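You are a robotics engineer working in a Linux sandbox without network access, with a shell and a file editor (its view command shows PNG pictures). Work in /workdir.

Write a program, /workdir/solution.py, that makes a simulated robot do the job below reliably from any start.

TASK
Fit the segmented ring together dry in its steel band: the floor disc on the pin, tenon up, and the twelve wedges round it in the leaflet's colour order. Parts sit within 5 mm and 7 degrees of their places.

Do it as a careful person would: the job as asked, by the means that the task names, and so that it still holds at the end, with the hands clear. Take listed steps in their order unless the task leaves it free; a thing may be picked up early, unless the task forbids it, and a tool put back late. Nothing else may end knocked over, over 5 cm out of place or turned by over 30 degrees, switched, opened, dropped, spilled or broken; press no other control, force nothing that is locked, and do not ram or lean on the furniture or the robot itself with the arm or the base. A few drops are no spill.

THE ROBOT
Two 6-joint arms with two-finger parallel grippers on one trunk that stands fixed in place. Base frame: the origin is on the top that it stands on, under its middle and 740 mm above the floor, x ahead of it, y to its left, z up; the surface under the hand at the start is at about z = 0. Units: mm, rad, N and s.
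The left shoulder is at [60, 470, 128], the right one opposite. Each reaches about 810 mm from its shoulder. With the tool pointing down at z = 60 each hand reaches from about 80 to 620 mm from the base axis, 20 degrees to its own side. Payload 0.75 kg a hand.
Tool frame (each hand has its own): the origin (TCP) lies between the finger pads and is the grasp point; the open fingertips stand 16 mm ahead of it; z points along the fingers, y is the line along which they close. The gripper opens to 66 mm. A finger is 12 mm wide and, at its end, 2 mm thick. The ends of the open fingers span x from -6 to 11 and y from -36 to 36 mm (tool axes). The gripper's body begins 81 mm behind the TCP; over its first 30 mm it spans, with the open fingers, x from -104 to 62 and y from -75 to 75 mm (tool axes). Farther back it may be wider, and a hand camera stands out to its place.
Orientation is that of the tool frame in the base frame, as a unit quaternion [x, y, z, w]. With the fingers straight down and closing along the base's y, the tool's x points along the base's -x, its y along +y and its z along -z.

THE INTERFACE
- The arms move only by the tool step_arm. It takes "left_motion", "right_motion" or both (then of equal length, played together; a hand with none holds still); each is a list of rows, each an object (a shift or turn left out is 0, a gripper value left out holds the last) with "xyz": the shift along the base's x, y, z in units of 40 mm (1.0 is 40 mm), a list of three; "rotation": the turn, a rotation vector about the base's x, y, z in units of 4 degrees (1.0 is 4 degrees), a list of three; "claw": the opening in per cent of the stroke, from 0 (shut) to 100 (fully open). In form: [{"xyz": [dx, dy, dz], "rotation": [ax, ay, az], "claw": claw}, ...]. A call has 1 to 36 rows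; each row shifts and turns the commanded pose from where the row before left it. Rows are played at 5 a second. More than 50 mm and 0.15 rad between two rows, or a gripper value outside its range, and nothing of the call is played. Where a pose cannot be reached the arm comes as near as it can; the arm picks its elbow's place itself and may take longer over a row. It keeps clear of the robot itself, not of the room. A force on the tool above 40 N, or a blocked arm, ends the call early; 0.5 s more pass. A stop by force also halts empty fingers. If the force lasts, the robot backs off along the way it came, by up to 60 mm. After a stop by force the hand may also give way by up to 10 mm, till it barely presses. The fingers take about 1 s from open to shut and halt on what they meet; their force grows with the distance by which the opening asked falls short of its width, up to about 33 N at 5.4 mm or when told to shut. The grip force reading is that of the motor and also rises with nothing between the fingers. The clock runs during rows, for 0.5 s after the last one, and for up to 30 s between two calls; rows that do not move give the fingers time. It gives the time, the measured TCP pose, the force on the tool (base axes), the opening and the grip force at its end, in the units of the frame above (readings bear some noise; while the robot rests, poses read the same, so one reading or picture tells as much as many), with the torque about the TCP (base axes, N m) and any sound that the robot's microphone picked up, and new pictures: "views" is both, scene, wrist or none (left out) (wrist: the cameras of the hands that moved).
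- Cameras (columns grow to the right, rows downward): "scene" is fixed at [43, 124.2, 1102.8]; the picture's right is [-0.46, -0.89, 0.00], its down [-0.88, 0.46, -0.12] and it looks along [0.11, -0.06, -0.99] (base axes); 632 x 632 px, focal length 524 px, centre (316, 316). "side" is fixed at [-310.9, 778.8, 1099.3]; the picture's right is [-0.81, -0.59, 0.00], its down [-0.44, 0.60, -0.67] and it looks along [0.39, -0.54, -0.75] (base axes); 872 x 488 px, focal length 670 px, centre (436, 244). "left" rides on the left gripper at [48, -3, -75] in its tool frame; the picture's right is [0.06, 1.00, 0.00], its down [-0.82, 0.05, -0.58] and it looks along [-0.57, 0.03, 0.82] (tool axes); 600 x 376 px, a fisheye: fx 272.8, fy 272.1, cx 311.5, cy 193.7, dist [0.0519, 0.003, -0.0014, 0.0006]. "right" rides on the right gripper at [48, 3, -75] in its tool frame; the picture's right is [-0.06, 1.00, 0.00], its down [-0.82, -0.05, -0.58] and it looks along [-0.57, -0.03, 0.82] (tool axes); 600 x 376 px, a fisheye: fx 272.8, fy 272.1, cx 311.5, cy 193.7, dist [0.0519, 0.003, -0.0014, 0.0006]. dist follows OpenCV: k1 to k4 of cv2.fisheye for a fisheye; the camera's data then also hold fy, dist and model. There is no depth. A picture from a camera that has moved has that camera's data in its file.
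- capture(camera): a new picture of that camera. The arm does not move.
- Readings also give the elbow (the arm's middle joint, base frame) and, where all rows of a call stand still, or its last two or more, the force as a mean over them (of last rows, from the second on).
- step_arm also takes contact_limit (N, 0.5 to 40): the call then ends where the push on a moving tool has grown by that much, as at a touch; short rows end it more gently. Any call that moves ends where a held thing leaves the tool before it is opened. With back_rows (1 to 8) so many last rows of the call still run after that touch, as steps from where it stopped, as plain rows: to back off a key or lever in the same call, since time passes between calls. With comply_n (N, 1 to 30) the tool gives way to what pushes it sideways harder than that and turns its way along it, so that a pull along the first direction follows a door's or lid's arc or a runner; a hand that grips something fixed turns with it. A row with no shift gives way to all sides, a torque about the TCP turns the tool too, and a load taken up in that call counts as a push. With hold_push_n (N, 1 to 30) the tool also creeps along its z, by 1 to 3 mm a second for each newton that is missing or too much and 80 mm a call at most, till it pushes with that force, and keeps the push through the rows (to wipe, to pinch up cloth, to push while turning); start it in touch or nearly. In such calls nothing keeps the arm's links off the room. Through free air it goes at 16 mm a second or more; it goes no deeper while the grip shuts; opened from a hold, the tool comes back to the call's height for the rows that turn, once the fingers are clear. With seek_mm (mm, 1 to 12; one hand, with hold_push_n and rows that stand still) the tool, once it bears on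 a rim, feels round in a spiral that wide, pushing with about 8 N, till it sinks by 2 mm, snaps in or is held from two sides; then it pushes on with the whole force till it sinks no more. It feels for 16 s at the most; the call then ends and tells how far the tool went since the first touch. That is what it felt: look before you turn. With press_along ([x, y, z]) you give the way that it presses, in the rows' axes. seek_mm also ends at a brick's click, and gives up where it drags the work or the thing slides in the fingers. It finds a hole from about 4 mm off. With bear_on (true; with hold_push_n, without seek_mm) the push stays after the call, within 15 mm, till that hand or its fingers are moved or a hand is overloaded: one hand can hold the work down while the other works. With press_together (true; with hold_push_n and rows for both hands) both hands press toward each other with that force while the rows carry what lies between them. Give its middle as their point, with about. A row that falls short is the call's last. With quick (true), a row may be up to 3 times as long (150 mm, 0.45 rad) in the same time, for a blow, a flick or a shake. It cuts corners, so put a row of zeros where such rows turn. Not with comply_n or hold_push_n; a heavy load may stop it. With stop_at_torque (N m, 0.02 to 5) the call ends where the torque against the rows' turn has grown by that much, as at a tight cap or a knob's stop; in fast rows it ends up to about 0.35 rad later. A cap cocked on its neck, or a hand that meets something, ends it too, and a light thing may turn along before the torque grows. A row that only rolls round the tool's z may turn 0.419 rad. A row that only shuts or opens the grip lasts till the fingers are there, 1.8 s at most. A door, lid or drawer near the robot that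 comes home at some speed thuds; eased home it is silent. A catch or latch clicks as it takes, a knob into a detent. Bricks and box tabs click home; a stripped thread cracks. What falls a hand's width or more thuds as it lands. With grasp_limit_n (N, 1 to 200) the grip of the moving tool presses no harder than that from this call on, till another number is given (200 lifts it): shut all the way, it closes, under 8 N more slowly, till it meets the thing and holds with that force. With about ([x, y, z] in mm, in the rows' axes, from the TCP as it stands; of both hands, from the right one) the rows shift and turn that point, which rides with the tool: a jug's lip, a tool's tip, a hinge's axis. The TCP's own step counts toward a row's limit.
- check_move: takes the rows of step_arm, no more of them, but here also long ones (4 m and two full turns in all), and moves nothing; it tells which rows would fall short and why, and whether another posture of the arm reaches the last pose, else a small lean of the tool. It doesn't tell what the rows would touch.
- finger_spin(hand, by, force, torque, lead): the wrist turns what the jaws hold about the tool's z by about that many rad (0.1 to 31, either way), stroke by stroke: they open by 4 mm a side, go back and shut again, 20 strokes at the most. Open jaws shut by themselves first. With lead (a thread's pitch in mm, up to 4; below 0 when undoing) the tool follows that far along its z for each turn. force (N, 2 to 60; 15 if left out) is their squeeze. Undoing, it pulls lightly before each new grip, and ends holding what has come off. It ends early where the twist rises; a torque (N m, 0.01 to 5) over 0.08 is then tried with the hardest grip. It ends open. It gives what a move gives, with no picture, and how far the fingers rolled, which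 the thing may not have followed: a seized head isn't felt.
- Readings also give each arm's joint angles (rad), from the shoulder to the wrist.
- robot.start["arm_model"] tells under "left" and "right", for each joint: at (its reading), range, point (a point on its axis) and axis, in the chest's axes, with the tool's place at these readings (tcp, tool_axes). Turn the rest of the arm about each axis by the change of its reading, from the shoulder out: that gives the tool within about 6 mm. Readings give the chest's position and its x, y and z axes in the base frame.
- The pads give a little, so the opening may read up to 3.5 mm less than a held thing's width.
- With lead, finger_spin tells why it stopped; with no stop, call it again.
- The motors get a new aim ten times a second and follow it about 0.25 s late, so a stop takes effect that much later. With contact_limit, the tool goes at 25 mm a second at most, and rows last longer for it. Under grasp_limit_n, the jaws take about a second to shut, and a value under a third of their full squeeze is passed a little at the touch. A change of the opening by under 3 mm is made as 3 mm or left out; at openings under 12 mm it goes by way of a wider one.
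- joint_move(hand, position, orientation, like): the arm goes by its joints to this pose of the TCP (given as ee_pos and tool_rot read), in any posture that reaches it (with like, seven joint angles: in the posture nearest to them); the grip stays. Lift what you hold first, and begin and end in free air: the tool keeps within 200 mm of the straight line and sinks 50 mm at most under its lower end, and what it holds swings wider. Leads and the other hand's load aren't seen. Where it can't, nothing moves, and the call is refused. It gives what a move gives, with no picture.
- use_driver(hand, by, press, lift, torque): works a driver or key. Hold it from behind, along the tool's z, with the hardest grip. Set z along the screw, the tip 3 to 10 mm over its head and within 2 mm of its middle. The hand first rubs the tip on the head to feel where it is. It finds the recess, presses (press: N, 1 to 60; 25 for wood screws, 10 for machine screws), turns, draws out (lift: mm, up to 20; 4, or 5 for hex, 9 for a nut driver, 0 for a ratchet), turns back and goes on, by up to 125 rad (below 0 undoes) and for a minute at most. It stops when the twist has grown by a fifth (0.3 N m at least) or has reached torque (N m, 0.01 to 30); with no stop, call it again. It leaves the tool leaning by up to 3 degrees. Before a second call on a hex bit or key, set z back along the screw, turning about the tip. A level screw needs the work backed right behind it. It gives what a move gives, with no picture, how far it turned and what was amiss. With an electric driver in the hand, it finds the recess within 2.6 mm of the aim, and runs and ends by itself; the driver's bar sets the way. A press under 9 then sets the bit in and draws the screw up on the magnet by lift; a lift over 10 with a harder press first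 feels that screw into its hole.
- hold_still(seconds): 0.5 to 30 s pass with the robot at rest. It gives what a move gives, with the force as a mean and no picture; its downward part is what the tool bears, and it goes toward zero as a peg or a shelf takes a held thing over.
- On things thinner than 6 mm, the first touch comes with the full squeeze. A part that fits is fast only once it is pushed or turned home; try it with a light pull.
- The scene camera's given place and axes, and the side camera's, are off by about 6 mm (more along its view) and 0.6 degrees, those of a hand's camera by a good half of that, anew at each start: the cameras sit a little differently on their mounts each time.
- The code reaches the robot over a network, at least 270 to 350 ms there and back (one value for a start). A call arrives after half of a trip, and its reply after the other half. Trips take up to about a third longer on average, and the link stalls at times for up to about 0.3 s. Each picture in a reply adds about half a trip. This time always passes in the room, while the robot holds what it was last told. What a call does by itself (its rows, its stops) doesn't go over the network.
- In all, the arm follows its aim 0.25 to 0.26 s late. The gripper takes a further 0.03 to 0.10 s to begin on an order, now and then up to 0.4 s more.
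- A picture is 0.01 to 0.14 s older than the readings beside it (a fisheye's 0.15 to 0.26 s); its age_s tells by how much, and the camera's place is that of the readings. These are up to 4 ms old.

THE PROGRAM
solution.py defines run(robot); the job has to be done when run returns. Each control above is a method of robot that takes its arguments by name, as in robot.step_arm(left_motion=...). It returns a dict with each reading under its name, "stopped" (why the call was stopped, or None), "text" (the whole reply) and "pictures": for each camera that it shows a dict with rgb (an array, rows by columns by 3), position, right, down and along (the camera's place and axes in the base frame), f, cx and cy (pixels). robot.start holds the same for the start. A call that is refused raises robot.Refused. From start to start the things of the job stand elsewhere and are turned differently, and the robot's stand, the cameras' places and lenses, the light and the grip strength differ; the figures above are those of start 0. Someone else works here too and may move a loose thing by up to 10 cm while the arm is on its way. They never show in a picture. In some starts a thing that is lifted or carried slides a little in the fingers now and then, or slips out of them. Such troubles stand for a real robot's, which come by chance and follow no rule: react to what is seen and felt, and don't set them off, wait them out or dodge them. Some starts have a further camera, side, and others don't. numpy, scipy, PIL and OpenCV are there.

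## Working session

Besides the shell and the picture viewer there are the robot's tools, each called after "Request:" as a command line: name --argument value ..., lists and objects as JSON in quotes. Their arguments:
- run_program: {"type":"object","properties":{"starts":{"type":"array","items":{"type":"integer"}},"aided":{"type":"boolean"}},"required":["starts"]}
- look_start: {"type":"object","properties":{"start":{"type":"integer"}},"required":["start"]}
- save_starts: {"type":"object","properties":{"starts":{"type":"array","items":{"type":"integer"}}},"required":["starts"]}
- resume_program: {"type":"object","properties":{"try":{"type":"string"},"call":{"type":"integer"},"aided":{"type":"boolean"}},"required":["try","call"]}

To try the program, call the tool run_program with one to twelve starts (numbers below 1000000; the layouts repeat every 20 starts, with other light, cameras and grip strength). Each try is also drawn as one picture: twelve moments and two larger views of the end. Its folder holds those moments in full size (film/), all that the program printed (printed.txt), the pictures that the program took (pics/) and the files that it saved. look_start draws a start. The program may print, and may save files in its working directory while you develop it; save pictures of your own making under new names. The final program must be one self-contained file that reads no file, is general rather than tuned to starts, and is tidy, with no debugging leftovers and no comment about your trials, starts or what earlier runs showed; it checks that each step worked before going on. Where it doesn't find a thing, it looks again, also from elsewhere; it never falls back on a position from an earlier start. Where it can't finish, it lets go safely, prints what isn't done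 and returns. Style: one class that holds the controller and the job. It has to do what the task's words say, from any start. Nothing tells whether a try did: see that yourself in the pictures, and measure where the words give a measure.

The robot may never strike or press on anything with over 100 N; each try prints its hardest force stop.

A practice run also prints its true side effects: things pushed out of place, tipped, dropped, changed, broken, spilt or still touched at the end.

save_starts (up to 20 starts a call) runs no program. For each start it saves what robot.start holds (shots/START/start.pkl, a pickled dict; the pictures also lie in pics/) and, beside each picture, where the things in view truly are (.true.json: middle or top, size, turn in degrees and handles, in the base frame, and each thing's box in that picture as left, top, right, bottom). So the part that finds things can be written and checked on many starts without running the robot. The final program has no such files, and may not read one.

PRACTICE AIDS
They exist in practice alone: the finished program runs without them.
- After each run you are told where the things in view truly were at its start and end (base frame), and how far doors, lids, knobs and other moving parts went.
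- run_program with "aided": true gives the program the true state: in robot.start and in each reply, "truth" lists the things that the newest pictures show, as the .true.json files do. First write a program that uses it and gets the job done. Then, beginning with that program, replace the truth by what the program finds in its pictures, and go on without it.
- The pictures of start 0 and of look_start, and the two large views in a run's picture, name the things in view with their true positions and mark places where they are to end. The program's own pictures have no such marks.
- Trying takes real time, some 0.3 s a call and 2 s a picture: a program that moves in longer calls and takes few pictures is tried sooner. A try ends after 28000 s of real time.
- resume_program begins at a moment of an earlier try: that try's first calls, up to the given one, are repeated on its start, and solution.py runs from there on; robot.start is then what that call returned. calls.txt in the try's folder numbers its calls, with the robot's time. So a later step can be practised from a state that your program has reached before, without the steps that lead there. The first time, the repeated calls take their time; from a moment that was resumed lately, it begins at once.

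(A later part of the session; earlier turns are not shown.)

```bash
cd /workdir && grep -E "SEAT|TROUBLE|INSPECT|errors" runs/020_start43/debug.txt | cut -c1-135 | head -60
```

```text
18 errors 7 [ 1.8 -9.5 -0.6] [-0.  -0.2 -0.   0.6  0.2  0.  -2.  -0.5  1.5] [-1.1  1.9  3.7]
31 errors 7 [13.6 -1.7 -1. ] [-0.1  0.  -0.4  1.8  0.1 -0.4 -0.3  0.1  3.6] [ 2.2  1.5 -2.9]
44 TROUBLE the left arm stopped: test drop
55 TROUBLE the left arm stopped: test drop
69 SEAT disc 92 0.99 [ 0.1 -0.1 -0.   0.   0.  89.5]
84 SEAT 0 54 1.0 [ 0.3  0.7  0.1  0.  -0.   1.2]
94 TROUBLE the left arm stopped: test drop
150 SEAT 1 49 0.92 [-0.7  1.8 -0.1  0.   0.   1. ]
164 SEAT 2 58 1.0 [-0.1  0.8  0.1 -0.  -0.   1.1]
178 SEAT 3 58 1.0 [-0.6  0.7 -0.1  0.  -0.   0.6]
188 TROUBLE the left arm stopped: test drop
204 SEAT 4 57 0.98 [-0.6  1.   0.1 -0.  -0.   0.4]
221 SEAT 5 49 0.93 [-0.1  0.   0.1 -0.1 -0.   0.6]
236 SEAT 6 48 1.0 [-1.   0.1 -0.  -0.  -0.   0.1]
251 SEAT 7 53 0.98 [-0.2  0.4 -0.1 -0.  -0.   0.1]
270 SEAT 8 58 1.0 [ 0.3  0.  -0.  -0.  -0.  -0.1]
284 SEAT 9 50 0.88 [-0.1 -0.4  0.1 -0.  -0.   0.2]
298 SEAT 10 55 0.96 [ 0.7 -0.2 -0.   0.   0.  -0.5]
315 SEAT 11 46 0.93 [ 0.  -0.8 -0.1  0.   0.  -1. ]
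320 INSPECT [ 0.1 -1.6  1.8  1.4  2.5  0.5  0.4 -4.3  0.7 -1.  -3.2 -1.1 -0.8] 11 1.0
331 SEAT 11 55 0.95 [-1.2  0.5  0.  -0.  -0.  -0.3]
349 SEAT 11 57 1.0 [ 0.4 -3.   0.  -0.   0.  -2.3]
354 INSPECT [ 0.  -0.2 -1.  -1.5  3.4 -2.4 -2.7 -3.1 -3.1 -1.6 -3.4 -4.3 -2.9] 10 0.8573924343610815
376 SEAT 10 53 0.96 [ 0.1 -3.2  0.  -0.   0.  -2.5]
381 INSPECT [ 0.2 -0.  -0.8 -1.5  3.9 -2.3 -2.6 -3.  -2.9 -3.7 -2.5 -3.2 -2.7] 3 0.7884787350545085
390 SEAT 3 54 0.93 [ 0.6 -0.9 -0.1 -0.  -0.  -1. ]
395 INSPECT [ 0.4  0.  -0.8 -1.4 -1.9 -2.3 -2.7 -3.2 -2.8 -3.6 -2.5 -3.1 -2.6] 8 0.7376636055252257
421 SEAT 8 51 0.96 [ 0.1 -2.5  0.1 -0.  -0.  -1.4]
426 INSPECT [ 0.4  0.1 -0.8 -1.5 -1.9 -2.6 -2.8 -3.4 -1.6 -2.4 -2.1 -3.1 -2.6] 6 0.6777604802397962
435 SEAT 6 58 1.0 [-0.1  0.2  0.1 -0.  -0.  -0.2]
440 INSPECT [ 0.2 -0.  -0.7 -1.3 -1.9 -2.2 -2.7  0.  -0.2 -1.2 -1.3 -3.1 -2.5] 10 0.6189072589017077
```

```bash
cd /workdir && ls && wc -l src/* && cat src/b_vis.py
```

```text
an.py
an2.py
ba.py
build.py
cal.py
col.py
ed.py
exp_steps.py
fing.py
ins.py
kin.py
pics
runs
shots
solution.py
src
start0
t_bal.py
t_col.py
t_dim.py
t_exp.py
t_fit.py
t_fit2.py
t_fit3.py
t_grip.py
t_lag.py
t_loc.py
t_near.py
t_plan.py
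t_scene.py
t_self.py
tmp
vis.py
  398 src/a_geo.py
  332 src/b_vis.py
 1028 src/c_job.py
   63 src/z_debug.py
 1821 total

# ---------------------------------------------------------------- pictures

def camera_pose(picture):
    axes = np.array([picture["right"], picture["down"], picture["along"]]).T
    return pose(picture["position"], Rotation.from_matrix(axes).as_matrix())


def grown(mask, radius):
    return cv2.dilate(mask, cv2.getStructuringElement(cv2.MORPH_ELLIPSE, (2 * radius + 1,) * 2))


def mat_colour(rgb):
    """The colour of the table's mat, which under any light is the greenest thing in sight."""
    lit = rgb[::3, ::3][rgb[::3, ::3, 1] > 30]
    green = np.log(lit + 8) @ [-1, 2, -1]
    return np.median(lit[green > np.percentile(green, 92) - 0.1], 0)


def make_view(picture, balls=()):
    """A picture with its colours evened out by the mat's, and the robot masked out."""
    raw = picture["rgb"].astype(np.float32)
    rgb = raw * (MAT / mat_colour(cv2.GaussianBlur(raw, (0, 0), 0.8)))
    logs = np.log((cv2.GaussianBlur(rgb, (0, 0), 0.8) + 8) / (MAT + 8))
    tint = np.dstack([logs[..., 0] - logs[..., 1], logs[..., 2] - logs[..., 1], logs[..., 1]])
    glare = (np.clip((raw[..., 0] - 215) / 20, 0, 1) * np.clip((0.13 - tint[..., 1]) / 0.05, 0, 1)
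             * (tint[..., 0] < TINTS["maple"][0]))[..., None]
    tint[..., :2] += glare * (np.float32(TINTS["maple"]) - tint[..., :2])
    view = Record(rgb=rgb, tint=tint, pose=camera_pose(picture),
                  focal=np.array([picture["f"], picture.get("fy", picture["f"])]),
                  centre=np.array([picture["cx"], picture["cy"]]),
                  fisheye=picture["dist"] if picture.get("model") == "fisheye" else None)
    red, blue, level = np.moveaxis(tint, 2, 0)
    grey = (np.abs(red - 0.19) < 0.13) & (np.abs(blue - 0.15) < 0.13) & (level < -0.6)
    black = (red < 0.3) & (blue < 0.3) & (level < -1)
    dark = cv2.morphologyEx((grey | black).astype(np.uint8), cv2.MORPH_OPEN, np.ones((5, 5)))
    for ball in balls:
        middle = apply(inv(view.pose), ball[:3])
        if middle[2] > 2 * ball[3]:
            cv2.circle(dark, project(view, middle).astype(int).tolist(),
                       int(ball[3] * view.focal[0] / middle[2]), 1, -1)
    view.dark = dark.astype(np.float32)
    view.free = 1 - grown(view.dark, 3)
    return view


def fisheye_gain(view, angle):
    k1, k2, k3, k4 = view.fisheye
    square = angle * angle
    return 1 + square * (k1 + square * (k2 + square * (k3 + square * k4)))


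def project(view, points):
    """Pixels of points that are given in the camera's frame."""
    if view.fisheye is None:
        return points[..., :2] / np.maximum(points[..., 2:], 1e-3) * view.focal + view.centre
    angle = np.arctan2(norm(points[..., :2], axis=-1, keepdims=True), points[..., 2:])
    return unit(points[..., :2]) * angle * fisheye_gain(view, angle) * view.focal + view.centre


def drop_to(view, pixels, height):
    """Where the rays through these pixels meet the level plane at that height."""
    plane = (pixels - view.centre) / view.focal
    radius = norm(plane, axis=-1, keepdims=True)
    angle = np.arctan(radius)
    if view.fisheye is not None:
        for _ in range(8):
            angle = radius / fisheye_gain(view, angle)
    rays = np.concatenate([unit(plane) * np.sin(angle), np.cos(angle)], -1) @ view.pose[:3, :3].T
    eye = view.pose[:3, 3]
    return eye + rays * (height - eye[2]) / np.minimum(rays[..., 2:], -1e-3)


def sample(image, pixels):
    pixels = np.clip(pixels, -9, 9999).astype(np.float32)
    return cv2.remap(image, pixels[..., 0], pixels[..., 1], cv2.INTER_LINEAR)


def likeness(tint):
    """For each known colour, how likely it is at each pixel."""
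    distances = np.array([(tint[..., 0] - a) ** 2 + (tint[..., 1] - b) ** 2
                          for a, b in TINTS.values()])
    odds = np.exp((distances.min(0) - distances) / 0.02)
    return dict(zip(TINTS, odds / odds.sum(0)))


def plan_view(view, middle, half, step, height):
    """The colours on a level square, indexed by x then y, and which of it is in sight."""
    offsets = np.arange(-half, half + step / 2, step)
    x, y = np.meshgrid(middle[0] + offsets, middle[1] + offsets, indexing="ij")
    points = np.dstack([x, y, np.full_like(x, height)])
    pixels = project(view, apply(inv(view.pose), points))
    tint = sample(view.tint, pixels)
    seen = sample(1 - view.dark, pixels) > 0.9
    return Record(points=points, tint=tint, seen=seen, like=likeness(tint))


# ---------------------------------------------------------------- fitting edges

def search_across(view, pixels, normals, reach, look):
    """How far along each normal the picture shows an edge of that look, and how clearly.

    Also how much a miss should count: an outline against its own colour may well not show.
    """
    kind, colour = look
    steps = np.arange(-reach - 4, reach + 4.01, 0.5)
    path = pixels[:, None] + steps[None, :, None] * normals[:, None]
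    side = np.stack([-normals[:, 1], normals[:, 0]], 1)[:, None]
    rgb = sum(sample(view.rgb, path + shift * side) for shift in (-1, 0, 1)) / 3

    def at(values, shift):
        return values[:, 8 + shift:values.shape[1] - 8 + shift]

    free = sample(view.free, path) > 0.99
    usable = at(free, -3) & at(free, 0) & at(free, 3)
    rise = at(rgb, 2) + at(rgb, 1) - at(rgb, -1) - at(rgb, -2)
    brightness = at(rgb, 0).mean(2) + 30
    expected = np.ones(len(pixels))
    if kind == "finger":
        dark = sample(view.dark, path)
        strength, usable = rise.mean(2), at(dark, -7) * (1 - at(dark, 5))
        score = np.clip(strength / 60, 0, 1)
    else:
        like = likeness(sample(view.tint, path))
        if kind == "ridge":
            white = rgb.min(2)
            strength = sum(at(white, shift) for shift in range(-2, 3)) / 5
            score = (at(white, 0) - np.maximum(at(white, 7), at(white, -7))) / 40
            score *= at(like["grey"] + like["plate"], 0)
        elif kind == "crease":
            strength = -rise.mean(2)
            score = 4 * strength / brightness * at(like[colour], -5) * at(like[colour], 4)
        else:
            strength = norm(rise, axis=2)
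            contrast = strength / brightness
            inner, outer = at(like[colour], -6), at(like[colour], 6)
            score = (np.minimum(2.5 * contrast, 1 + 0.1 * contrast) * (inner - outer)
                     + np.clip(contrast - 0.25, 0, 0.4) * inner * outer)
            expected -= 0.7 * like[colour].min(1)
    peak = (strength >= np.roll(strength, 1, 1)) & (strength > np.roll(strength, -1, 1))
    peak[:, [0, -1]] = False
    steps = steps[8:-8]
    score = np.clip(score, 0, 1.5) * peak * usable * np.exp(-0.5 * (steps / reach) ** 2)
    best, rows = np.clip(score.argmax(1), 1, len(steps) - 2), np.arange(len(pixels))
    before, top, after = (strength[rows, best + shift] for shift in (-1, 0, 1))
    fine = np.clip((before - after) / np.minimum(before - 2 * top + after, -1e-6), -2, 2)
    clarity = np.minimum(score[rows, best], 1)
    return steps[best] + fine / 4, clarity * (clarity > 0.2), expected


def match_edges(view, in_camera, edges, reach):
    """Rows of a model point, its pixel as found, the edge's normal there and two weights."""
    rows = [np.zeros((0, 9))]
    size = np.array(view.rgb.shape[1::-1])
    for look in sorted({edge.look for edge in edges}, key=str):
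        points, tangents, outward = (
            np.vstack([getattr(edge, name) for edge in edges if edge.look == look])
            for name in ("points", "tangents", "outward"))
        pixels = project(view, apply(in_camera, points))
        along = project(view, apply(in_camera, points + tangents / 2)) - pixels
        out = project(view, apply(in_camera, points + outward / 2)) - pixels
        normals = unit(along[:, ::-1] * [1, -1])
        normals *= np.where((out * normals).sum(1) < 0, -1, 1)[:, None]
        keep = ((pixels > 3) & (pixels < size - 4)).all(1)
        if look[0] != "finger" and keep.any():
            keep &= sample(view.free, pixels[None])[0] > 0.99
        if keep.any():
            pixels, normals = pixels[keep], normals[keep]
            shifts, *weights = search_across(view, pixels, normals, reach, look)
            rows.append(np.column_stack(
                [points[keep], pixels + shifts[:, None] * normals, normals, *weights]))
    return np.vstack(rows)


def in_sight(edges, placed, eye, others):
    """The stretches of the edges that the other solids leave in sight.

    A crease whose lower face is hidden shows as an outline.
    """
    for edge in edges:
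        points, (kind, colour) = apply(placed, edge.points), edge.look
        shows = ~hidden(eye, points, others, 0.7)
        if kind == "crease":
            covered = hidden(eye, points - 7 * Z, others, 0.7)
            outline = Record(**{**vars(edge), "look": ("outline", colour)})
            yield moved_edge(outline, np.eye(4), shows & covered)
            shows &= ~covered
        yield moved_edge(edge, np.eye(4), shows)


def fit_edges(view, guess, edges_for, covariance, reaches, others=()):
    """Refine a thing's pose till its edges lie on those of the picture.

    edges_for(eye) gives the edges in the thing's frame; `others` are solids that may hide
    them. The result tells how many points agree, and which share of those in sight that is.
    """
    to_camera, prior = inv(view.pose) @ guess, inv(covariance)
    change, eye = np.zeros(6), view.pose[:3, 3]
    for reach in reaches:
        placed = guess @ twist(change)
        edges = list(in_sight(edges_for(apply(inv(placed), eye)), placed, eye, others))
        rows = match_edges(view, to_camera @ twist(change), edges, reach)

        def misses(trial):
            pixels = project(view, apply(to_camera @ twist(trial), rows[:, :3]))
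            return ((pixels - rows[:, 3:5]) * rows[:, 5:7]).sum(1)

        for narrowing in (2, 3, 4, 5):
            miss, slopes = misses(change), jacobian(misses, change, [1e-2] * 3 + [1e-4] * 3)
            scale = max(reach / narrowing, 0.7)
            weights = rows[:, 7] / (1 + (miss / scale) ** 2) ** 2 / (1.5 * scale) ** 2
            information = slopes.T @ (slopes * weights[:, None]) + prior
            change -= np.linalg.solve(information, slopes.T @ (weights * miss) + prior @ change)
    agree = (np.abs(misses(change)) < 1.2) & (rows[:, 7] > 0)
    expected = max(np.maximum(agree, rows[:, 8]).sum(), 1)
    return Record(pose=guess @ twist(change), change=change, covariance=inv(information),
                  count=agree.sum(), share=agree.sum() / expected)


# ---------------------------------------------------------------- finding things

def find_plate(view):
    """The middle of the jig's blue plate, or None."""
    plan = plan_view(view, (330, 0), 440, 4, FLOOR)
    blue = np.where(plan.seen, plan.like["plate"], 0.5).astype(np.float32)
    radii = np.hypot(*np.mgrid[-140:141:4, -140:141:4])
    inside, round_it = radii < PLATE_RADIUS - 4, (radii > PLATE_RADIUS + 4) & (radii < 140)
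    kernel = inside / inside.sum() - round_it / round_it.sum()
    scores = cv2.filter2D(blue, -1, kernel.astype(np.float32))
    best = np.unravel_index(scores.argmax(), scores.shape)
    return plan.points[best][:2] if scores[best] > 0.4 else None


def fit_plate(view, middle, others=()):
    """Where a fixed camera's picture has the foot of the plate that stands about there."""
    guess = level_pose(*middle, 0)
    doubt = carried(spread(8, 8, 12, 0.6, 0.6, 0.6), inv(guess) @ view.pose)
    fit = fit_edges(view, guess, lambda eye: jig_edges()[:2], doubt, (12, 8, 5, 3, 2), others)
    return fit.pose[:3, 3]


def find_clamp(view, middle):
    """The direction of the band's clamp from the plate's middle, by it and the three screws."""
    count = 720
    points = directions(count) * SCREW_CIRCLE + [middle[0], middle[1], FLOOR]
    red = sample(view.rgb, project(view, apply(inv(view.pose), points))[None])[0, :, 0]
    shine = np.clip(red - np.median(red), 0, None)
    shine = sum(np.roll(shine, shift) for shift in range(-3, 4))
    screws = [np.roll(shine, -round(angle * count / (2 * np.pi))) for angle in SCREW_ANGLES]
    options = (np.sort(screws, 0)[:2].sum(0).argmax() + np.arange(3) * count // 3) % count
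    angles = wrap(options * 2 * np.pi / count)
    return angles[np.argmax(shine[options] + 0.3 * shine[options].max() * np.cos(angles))]


def find_backdrop(view, middle):
    """For each y, the x at which the leaflet or the wall rises from the table; None if unseen."""
    plan = plan_view(view, (middle[0] + PLATE_RADIUS + 700, 0), 700, 5, 0)
    pale = (plan.like["grey"] > 0.6) & (plan.tint[..., 2] > -0.5) & plan.seen
    pale = cv2.morphologyEx(pale.astype(np.uint8), cv2.MORPH_CLOSE, np.ones((3, 3)))
    pale = cv2.morphologyEx(pale, cv2.MORPH_OPEN, np.ones((1, 13)))
    # Paper that runs behind an arm is taken to go on there.
    for _ in range(25):
        pale = cv2.dilate(pale, np.ones((1, 3))) & (pale | ~plan.seen)
    front, across = plan.points[pale.argmax(0), 0, 0], plan.points[0, :, 1]
    found = pale.any(0) & (np.abs(across) < 600)
    if found.sum() < 40:
        return None
    wall = np.percentile(front[found], 15) + LEAFLET_DEPTH
    return Record(across=across, front=np.where(found, np.minimum(front, wall), wall), wall=wall)


def cover(tint, colour):
    """How much of each pixel a wood covers, where its edge blurs into the mat or the plate."""
    share = tint[..., 0] / (0.9 * TINTS[colour][0])
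    not_blue = np.clip(2 - tint[..., 1] / 0.08, 0, 1)
    return np.clip(np.minimum(share, 3.9 - 2 * share), 0, 1) * not_blue


def shadow(eye, points, middle, step, size):
    """The patch that a convex set of points hides on the level plane through `middle`."""
    flat = eye + (points - eye) * (middle[2] - eye[2]) / (points[:, 2:] - eye[2])
    cells = ((flat - middle)[:, [1, 0]] / step + size / 2) * 4 - 0.5
    patch = np.zeros((4 * size, 4 * size), np.float32)
    cv2.fillConvexPoly(patch, cv2.convexHull(np.round(cells).astype(np.int32)), 1)
    return cv2.resize(patch, (size, size), interpolation=cv2.INTER_AREA)


def match_shape(view, kind, middle, posture, slack):
    """The best pose of a part near `middle` by its patch of colour, with a score up to 1."""
    disc = kind == "disc"
    step, half = (2.5, 95) if disc else (1.25, 45)
    middle = np.array([middle[0], middle[1], posture[2, 3]])
    plan = plan_view(view, middle, half + step * np.ceil(slack / step), step, middle[2])
    wood = np.where(plan.seen, cover(plan.tint, "walnut" if disc else kind), 0.45)
    size, points = int(round(2 * half / step)) + 1, hull(kind)
    best = Record(score=-1.0)
    for yaw in [0] if disc else np.arange(0, 360, 8) * DEG:
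        placed = level_pose(middle[0], middle[1], 0, yaw) @ posture
        inside = shadow(view.pose[:3, 3], apply(placed, points), middle, step, size)
        round_it = grown(inside, 5) - inside
        kernel = inside / inside.sum() - round_it / round_it.sum()
        scores = cv2.matchTemplate(wood.astype(np.float32), kernel, cv2.TM_CCORR)
        row, column = np.unravel_index(scores.argmax(), scores.shape)
        if scores[row, column] > best.score:
            window = np.s_[row:row + size, column:column + size]
            placed[:2, 3] += plan.points[window][size // 2, size // 2, :2] - middle[:2]
            best = Record(score=scores[row, column], pose=placed, window=window, inside=inside,
                          round_it=round_it)
    seen = plan.seen[best.window]
    bare = (plan.like["table"] + plan.like["plate"])[best.window]
    best.seen = np.average(seen, weights=best.inside)
    best.bare = np.average(bare, weights=best.round_it * seen + 1e-9)
    return best


def colour_blobs(view, colour, height, known):
    """The middles and areas, on a level plane, of the picture's patches of one wood.

    `known` lists (kind, pose) of parts whose patches are to be left out.
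    """
    mask = ((likeness(view.tint)[colour] > 0.5) & (view.dark == 0)).astype(np.uint8)
    for kind, placed in known:
        corners = apply(inv(view.pose) @ placed, hull(kind) + 4 * unit(hull(kind)))
        if kind.replace("disc", "walnut") == colour and corners[:, 2].min() > 0:
            cv2.fillConvexPoly(mask, cv2.convexHull(project(view, corners).astype(np.int32)), 0)
    mask = cv2.morphologyEx(mask, cv2.MORPH_OPEN, np.ones((4, 4), np.uint8))
    for contour in cv2.findContours(mask, cv2.RETR_LIST, cv2.CHAIN_APPROX_NONE)[0]:
        outline = drop_to(view, contour[:, 0].astype(float), height)[:, :2]
        moments = cv2.moments(outline.astype(np.float32))
        if moments["m00"] > 250:
            yield np.array([moments["m10"], moments["m01"]]) / moments["m00"], moments["m00"]
```

```bash
cd /workdir && cat src/a_geo.py
```

```text
"""Fit the segmented ring together in its steel band.

The fixed cameras find the jig and the loose parts. Each hand then measures its
own errors against the jig, and every grasp and every placing is steered by
fitting the parts' known edges to the picture of that hand's camera.
Units are mm and rad; a pose is a 4 x 4 matrix.
"""
from collections import Counter
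from contextlib import suppress
from itertools import islice, product
from types import SimpleNamespace as Record

import cv2
import numpy as np
from numpy.linalg import inv, norm
from scipy.optimize import linear_sum_assignment
from scipy.spatial.transform import Rotation

DEG = np.pi / 180
X, Y, Z = np.eye(3)

# The jig. Its frame lies on the table under the pin, with x toward the band's clamp.
PLATE_RADIUS, FLOOR = 117.9, 17.8
BAND_RADIUS, BAND_TOP = 101.8, 26.0
SCREW_CIRCLE, SCREW_RADIUS, SCREW_ANGLES = 110.5, 4.3, np.array([60, 180, 300]) * DEG
# The parts. Their frames lie at their middles; a wedge's x points to its long face.
DISC_RADIUS, DISC_THICKNESS, TENON_RADIUS = 66.0, 8.0, 22.0
LENGTH, WIDTH, HEIGHT = 51.4, 29.8, 24.0
RING_RADIUS = 82.0
# The leaflet's order, from the clamp on, anticlockwise as seen from above.
ORDER = ("maple", "walnut", "maple", "padauk") * 3
PITCH = 2 * np.pi / len(ORDER)

# The table's mat, and colours as log(red / green) and log(blue / green) less those of the mat.
MAT = np.float32([115, 138, 109])
TINTS = {"table": (0.0, 0.0), "maple": (0.31, -0.08), "padauk": (1.08, -0.19),
         "walnut": (0.51, -0.09), "plate": (0.01, 0.32), "grey": (0.18, 0.17)}
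WOODS = ("maple", "walnut", "padauk")

# The hand, in its tool frame: the fingers' ends, and a finger's outline beside its pad.
TIP_X, TIP_Z = 3.5, 16.0
FINGER_OUTLINE = np.array([[13.0, 13.4, -9], [8.7, 0.1, 16], [-1.7, 0.0, 16], [-10.6, 2.45, -9]])
FULL_OPENING = 66.0
# The gripper as balls (x, y, z, radius): motor, wrist, camera, rear stalk, rail and fingers.
BODY = np.array([[0.0, 0, -125, 45], [0, 0, -200, 55], [52, 0, -85, 20], [-55, 0, -130, 30],
                 [-95, 0, -125, 38], *product((-14, 14), (-61, 61), [-95], [15]),
                 *product([0], (-42, 42), [-60], [20]), *product([0], (-27, 27), [-15], [12])])
JOINTS = [0, 1, 3, 4, 5, 6]
# What is expected of an arm's lag (see aim_for) before it has moved, and how surely.
LAG = np.r_[0, 0, -7, np.zeros(9), 0.022, 0.007, 0.0018, 0.013]
LAG_DOUBT = np.diag(np.r_[2, 2, 3, 0.015, 0.015, 0.004, np.full(6, 0.002), 0.005, 0.003, 0.0005,
                          0.003] ** 2)
DOWN, OVERTURNED = np.diag([-1.0, 1, -1, 1]), np.diag([1.0, -1, -1, 1])
# Other work lies on the table from so far to either side of the jig on.
NEIGHBOURS = 430.0
# The leaflet leans back, and the wall is so far behind its foot.
LEAFLET_LEAN, LEAFLET_DEPTH = 26 * DEG, 195.0
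# The scene camera's pole on the base's origin and an arm's pedestal, as drums (radius, top).
POLE = [(54, 55), (37, 110), (22, 1100)]
PEDESTAL = [(120, 97), (40, 218)]
# Fingertips and carried parts travel so far above everything else, and so far from the leaflet.
HEADROOM, BERTH = 18.0, 25.0
TILTS = np.array([0, 8, -8, 16, -16, 24, -24, 32, -32]) * DEG


# ---------------------------------------------------------------- poses

def turn(vector):
    return cv2.Rodrigues(np.asarray(vector, float))[0]


def turn_vector(matrix):
    return Rotation.from_matrix(matrix).as_rotvec()


def pose(place=(0, 0, 0), axes=np.eye(3)):
    result = np.eye(4)
    result[:3, :3], result[:3, 3] = axes, place
    return result


def level_pose(x, y, z, yaw=0.0):
    return pose((x, y, z), turn(Z * yaw))


def round_jig(angle, radius, height):
    return level_pose(radius * np.cos(angle), radius * np.sin(angle), height, angle)


def twist(vector):
    return pose(vector[:3], turn(vector[3:]))


def untwist(matrix):
    return np.r_[matrix[:3, 3], turn_vector(matrix[:3, :3])]


def apply(matrix, points):
    return points @ matrix[:3, :3].T + matrix[:3, 3]


def raised(matrix, height):
    return pose(Z * height) @ matrix


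def unit(vector):
    return vector / np.maximum(norm(vector, axis=-1, keepdims=True), 1e-9)


def wrap(angle):
    return (angle + np.pi) % (2 * np.pi) - np.pi


def yaw_of(matrix):
    return np.arctan2(matrix[1, 0] - matrix[0, 1], matrix[0, 0] + matrix[1, 1])


def lean_of(matrix):
    return np.arccos(min(1.0, abs(matrix[2, 2])))


def angle_about(axis, first, second):
    first, second = first - axis * (axis @ first), second - axis * (axis @ second)
    return np.arctan2(axis @ np.cross(first, second), first @ second)


def jacobian(function, at, steps):
    base = function(at)
    return np.array([(function(at + step) - base) / step.sum() for step in np.diag(steps)]).T


def spread(*deviations):
    """Covariance of a pose from deviations along x, y, z (mm) and about them (degrees)."""
    return np.diag(np.array(deviations) * [1, 1, 1, DEG, DEG, DEG]) ** 2


def carried(covariance, matrix):
    """A pose's covariance, taken from a frame to the frame in which `matrix` is its pose."""
    axes, carry = matrix[:3, :3], np.zeros((6, 6))
    carry[:3, :3] = carry[3:, 3:] = axes
    carry[:3, 3:] = np.cross(matrix[:3, 3], axes.T).T
    return carry @ covariance @ carry.T


def gap_between(first, second):
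    """The distance and the angle between two poses."""
    change = untwist(inv(first) @ second)
    return norm(change[:3]), norm(change[3:])


# ---------------------------------------------------------------- arm geometry

def read_chain(start, hand):
    model = start["arm_model"][hand]
    chest = pose(start["chest position"],
                 Rotation.from_matrix(np.array(start["chest axes"]).T).as_matrix())
    tool = chest @ pose(model["tcp"],
                        Rotation.from_matrix(np.array(model["tool_axes"]).T).as_matrix())
    points = apply(chest, np.array(model["point"])[JOINTS])
    return Record(at=np.array(model["at"])[JOINTS], limits=np.array(model["range"])[JOINTS],
                  points=points, axes=unit(np.array(model["axis"])[JOINTS] @ chest[:3, :3].T),
                  tool=tool, wrist=apply(inv(tool), points[4]))


def forward(chain, angles):
    result = np.eye(4)
    for point, axis, change in zip(chain.points, chain.axes, angles - chain.at):
        rotation = turn(axis * change)
        result = result @ pose(point - rotation @ point, rotation)
    return result @ chain.tool


def solve_joints(chain, tool):
    """Joint angles (elbow up) for a tool pose, and the mm of reach that are left over."""
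    axes = chain.axes
    shoulder, elbow, wrist = chain.points[[1, 2, 4]]
    upper, lower = elbow - shoulder, wrist - elbow
    goal = apply(tool, chain.wrist) - shoulder
    swing = angle_about(axes[0], np.cross(axes[1], Z), goal)
    goal = turn(-swing * axes[0]) @ goal
    cosine = (goal @ goal - upper @ upper - lower @ lower) / (2 * norm(upper) * norm(lower))
    bend = np.arccos(np.clip(cosine, -1, 0.999)) - angle_about(axes[2], upper, lower)
    lift = angle_about(axes[1], upper + turn(bend * axes[2]) @ lower, goal)
    forearm = turn(swing * axes[0]) @ turn(lift * axes[1]) @ turn(bend * axes[2])
    rest = forearm.T @ tool[:3, :3] @ chain.tool[:3, :3].T
    pointing = rest @ axes[5]
    nodded = angle_about(axes[4], axes[3], axes[5])
    nod = np.copysign(np.arccos(np.clip(axes[3] @ pointing, -1, 1)), nodded) - nodded
    roll = angle_about(axes[3], turn(nod * axes[4]) @ axes[5], pointing)
    rest = (turn(roll * axes[3]) @ turn(nod * axes[4])).T @ rest
    spin = angle_about(axes[5], axes[4], rest @ axes[4])
    angles = chain.at + [swing, lift, bend, roll, nod, spin]
    angles[5] = wrap(angles[5])
    return angles, norm(upper) + norm(lower) - norm(goal)


def inverse(chain, tool):
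    """As solve_joints, with the rounding of the arm's model taken out."""
    angles, spare = solve_joints(chain, tool)
    if spare > 1:
        angles = solve_joints(chain, tool @ inv(forward(chain, angles)) @ tool)[0]
    return angles, spare


def aim_for(chain, angles, side, lag):
    """The command at which the soft joints come to rest at these angles, each from that side.

    `lag` holds the offsets of the command (0 to 5) and of the joints (6 to 11), their sag
    under the arm's weight (12, 13) and their dead bands (14, 15).
    """
    reach = norm(apply(forward(chain, angles), chain.wrist)[:2] - chain.points[1, :2]) / 500
    sag = np.array([0, lag[12] * reach, lag[13], 0, 0, 0])
    band = lag[14] * np.array([1.0, 0, 3, 1, 1, 1]) + lag[15] * (0.2 + 0.8 * reach) * np.eye(6)[1]
    tool = forward(chain, angles + lag[6:12] + side * band - sag)
    return pose(lag[:3]) @ tool @ pose(axes=turn(lag[3:6]))


def rows_between(first, second):
    """The rows of step_arm that lead from one commanded pose to another."""
    shift, rotation = second[:3, 3] - first[:3, 3], turn_vector(second[:3, :3] @ first[:3, :3].T)
    count = int(max(norm(shift) / 49, norm(rotation) / 0.147)) + 1
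    return [{"xyz": (shift / 40 / count).tolist(),
             "rotation": (rotation / (4 * DEG) / count).tolist()} for _ in range(count)]


# ---------------------------------------------------------------- shapes

SHORT = LENGTH / 2 - WIDTH * np.tan(PITCH / 2)
OUTLINE = np.array([[WIDTH / 2, -LENGTH / 2], [WIDTH / 2, LENGTH / 2],
                    [-WIDTH / 2, SHORT], [-WIDTH / 2, -SHORT]])
CORNERS = np.array([[x, y, z] for z in (-HEIGHT / 2, HEIGHT / 2) for x, y in OUTLINE])
FACES = [(0, 1, 5, 4), (1, 2, 6, 5), (2, 3, 7, 6), (3, 0, 4, 7), (3, 2, 1, 0), (4, 5, 6, 7)]
NORMALS = unit(np.array([np.cross(CORNERS[b] - CORNERS[a], CORNERS[c] - CORNERS[b])
                         for a, b, c, _ in FACES]))
OFFSETS = np.array([normal @ CORNERS[face[0]] for normal, face in zip(NORMALS, FACES)])
WEDGE_EDGES = [(sorted(set(FACES[i]) & set(FACES[j])), i, j) for i in range(6) for j in range(i)
               if len(set(FACES[i]) & set(FACES[j])) == 2]
# The ways a wedge can lie: flat, on its long face, on its short face, on an end.
RESTS = [turn(axis * angle_about(axis, NORMALS[face], -Z))
         for face, axis in ((4, Y), (0, Y), (2, Y), (1, unit(np.cross(NORMALS[1], Z))))]
DISC_TOP = DISC_THICKNESS - HEIGHT / 2


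def directions(count):
    angles = np.arange(count) * 2 * np.pi / count
    return np.stack([np.cos(angles), np.sin(angles), 0 * angles], 1)


def hull(kind):
    """The corners of a part's convex hull."""
    if kind != "disc":
        return CORNERS
    circles = ((DISC_RADIUS, -HEIGHT / 2), (DISC_RADIUS, DISC_TOP), (TENON_RADIUS, HEIGHT / 2))
    return np.vstack([directions(32) * radius + Z * height for radius, height in circles])


def resting(kind, axes, ground):
    """The pose, over the origin, in which a part that is turned so touches the ground."""
    return pose(Z * (ground - (hull(kind) @ axes[2]).min()), axes)


def postures(kind, grounds):
    """The ways in which a part may come to lie: on any face, level or propped up."""
    rests, lean = (RESTS[:1], 12 * DEG) if kind == "disc" else (RESTS, 24 * DEG)
    for rest, tip, ground in product(rests, [0 * Z, *directions(8) * lean], grounds):
        yield resting(kind, turn(tip) @ rest, ground)


def drum(radius, bottom, top):
    return np.vstack([directions(24), -Z, Z]), np.r_[np.full(24, radius), -bottom, top]


def solids(kind, placed):
    """The convex pieces of a part, each as the normals and offsets of its faces."""
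    pieces = [(NORMALS, OFFSETS)]
    if kind == "disc":
        pieces = [drum(DISC_RADIUS, -HEIGHT / 2, DISC_TOP), drum(TENON_RADIUS, 0, HEIGHT / 2)]
    elif kind == "jig":
        pieces = [drum(PLATE_RADIUS, 0, FLOOR)]
    return [(normals @ placed[:3, :3].T, offsets + normals @ placed[:3, :3].T @ placed[:3, 3])
            for normals, offsets in pieces]


def clearance(points, pieces):
    """How far each point is, at least, from the nearest of the convex pieces."""
    return np.min([(points @ normals.T - offsets).max(1) for normals, offsets in pieces], 0)


def hidden(eye, points, pieces, margin=0.0):
    """Which points lie behind one of the convex pieces, as seen from the eye."""
    result = np.zeros(len(points), bool)
    for normals, offsets in pieces:
        rate = (points - eye) @ normals.T
        share = (offsets + margin - normals @ eye) / np.where(np.abs(rate) < 1e-9, 1e-9, rate)
        enter = np.where(rate < 0, share, 0).max(1)
        result |= (enter < np.where(rate >= 0, share, 9).min(1)) & (enter < 0.98)
    return result


# An edge is a set of points with their tangents, the way out of the shape at each,
# and its look: (kind, colour), with the kinds outline, crease, ridge and finger.

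def line_edge(first, second, outward, look, count):
    shares = np.linspace(0.1, 0.9, count)[:, None]
    return Record(points=first + shares * (second - first), look=look,
                  tangents=np.tile(unit(second - first), (count, 1)),
                  outward=np.tile(outward, (count, 1)))


def arc_edge(radius, height, look, count, keep=slice(None)):
    outward = directions(count)[keep]
    return Record(points=outward * radius + Z * height, tangents=np.cross(Z, outward),
                  outward=outward, look=look)


def moved_edge(edge, matrix, keep=slice(None)):
    return Record(points=apply(matrix, edge.points[keep]), look=edge.look,
                  tangents=edge.tangents[keep] @ matrix[:3, :3].T,
                  outward=edge.outward[keep] @ matrix[:3, :3].T)


def wedge_edges(colour, eye, up=Z, top_only=False):
    """A wedge's outline as seen from the eye, and the creases round its bright top."""
    facing = (NORMALS @ eye - OFFSETS) / norm(eye)
    top = np.argmax(NORMALS @ up)
    edges = []
    for (a, b), first, second in WEDGE_EDGES:
        least, most = sorted(facing[[first, second]])
        if most <= 0 or (top not in (first, second) and (top_only or least > 0)):
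            continue
        if least <= 0:
            look, outward = ("outline", colour), NORMALS[first] + NORMALS[second]
        elif least > 0.12:
            look, outward = ("crease", colour), NORMALS[first] + NORMALS[second] - NORMALS[top]
        else:
            continue
        count = int(norm(CORNERS[a] - CORNERS[b]) / 2.5)
        edges.append(line_edge(CORNERS[a], CORNERS[b], unit(outward), look, count))
    return edges


def disc_edges(eye, top_only=False):
    rim = directions(120) @ eye - DISC_RADIUS
    tenon = directions(48) @ eye - TENON_RADIUS
    edges = [arc_edge(DISC_RADIUS, DISC_TOP, ("outline", "walnut"), 120, rim < 0),
             arc_edge(DISC_RADIUS, DISC_TOP, ("crease", "walnut"), 120, rim > 25),
             arc_edge(TENON_RADIUS, HEIGHT / 2, ("crease", "walnut"), 48, tenon > 8)]
    if not top_only:
        edges.append(arc_edge(DISC_RADIUS, -HEIGHT / 2, ("outline", "walnut"), 120, rim > 5))
    return edges


def part_edges(kind, eye, up=Z, top_only=False):
    return disc_edges(eye, top_only) if kind == "disc" else wedge_edges(kind, eye, up, top_only)


def jig_edges():
    flanks = np.abs(directions(24)[:, 1]) > 0.8
    screw = arc_edge(SCREW_RADIUS, FLOOR, ("outline", "grey"), 24, flanks)
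    return [arc_edge(BAND_RADIUS, BAND_TOP, ("ridge", None), 240),
            arc_edge(PLATE_RADIUS, FLOOR, ("outline", "plate"), 240),
            *(moved_edge(screw, round_jig(angle, SCREW_CIRCLE, 0)) for angle in SCREW_ANGLES)]


def finger_edges(opening):
    edges = []
    for side in (1, -1):
        corners = (FINGER_OUTLINE + Y * opening / 2) * [1, side, 1]
        for first, second, outward in zip(corners, corners[1:], (X, -side * Y, -side * Y)):
            edges.append(line_edge(first, second, outward, ("finger", None), 12))
    return edges


def finger_points(opening):
    """Points on the lowest 20 mm of the two fingers, in the tool's frame."""
    return np.array([[TIP_X + x * (5.5 + 0.3 * up), side * (opening / 2 + back * (2 + 0.5 * up)),
                      TIP_Z - up]
                     for side, x, back, up in product((1, -1), (1, -1), (0, 1), (0, 6, 12, 20))])


def gap_to_post(tool, foot, drums):
    """The least gap from the gripper's body to a stack of drums that stands on that spot."""
    balls = apply(tool, BODY[:, :3])
    outside = np.c_[norm(balls[:, :2] - foot, axis=1), balls[:, 2]] - np.array(drums)[:, None]
    return (norm(np.maximum(outside, 0), axis=2) - BODY[:, 3]).min()


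def grasp_pose(flip, tilt):
    """The tool in a part's frame: it closes along x and leans by `tilt` about that line."""
    return (level_pose(0, 0, HEIGHT / 2 - 6, flip * np.pi / 2) @ DOWN @ pose(axes=turn(Y * tilt))
            @ pose((1 - TIP_X, 0, 5 - TIP_Z)))


def laying_pose(grip):
    """The tool's lean, about its closing line, that brings the held part nearest to level."""
    top = grip[:3, 2] * -np.sign(grip[2, 2])
    tilt = angle_about(Y, top, -Z) * np.hypot(top[0], top[2])
    return DOWN @ pose(axes=turn(Y * np.clip(tilt, TILTS.min(), TILTS.max())))
```

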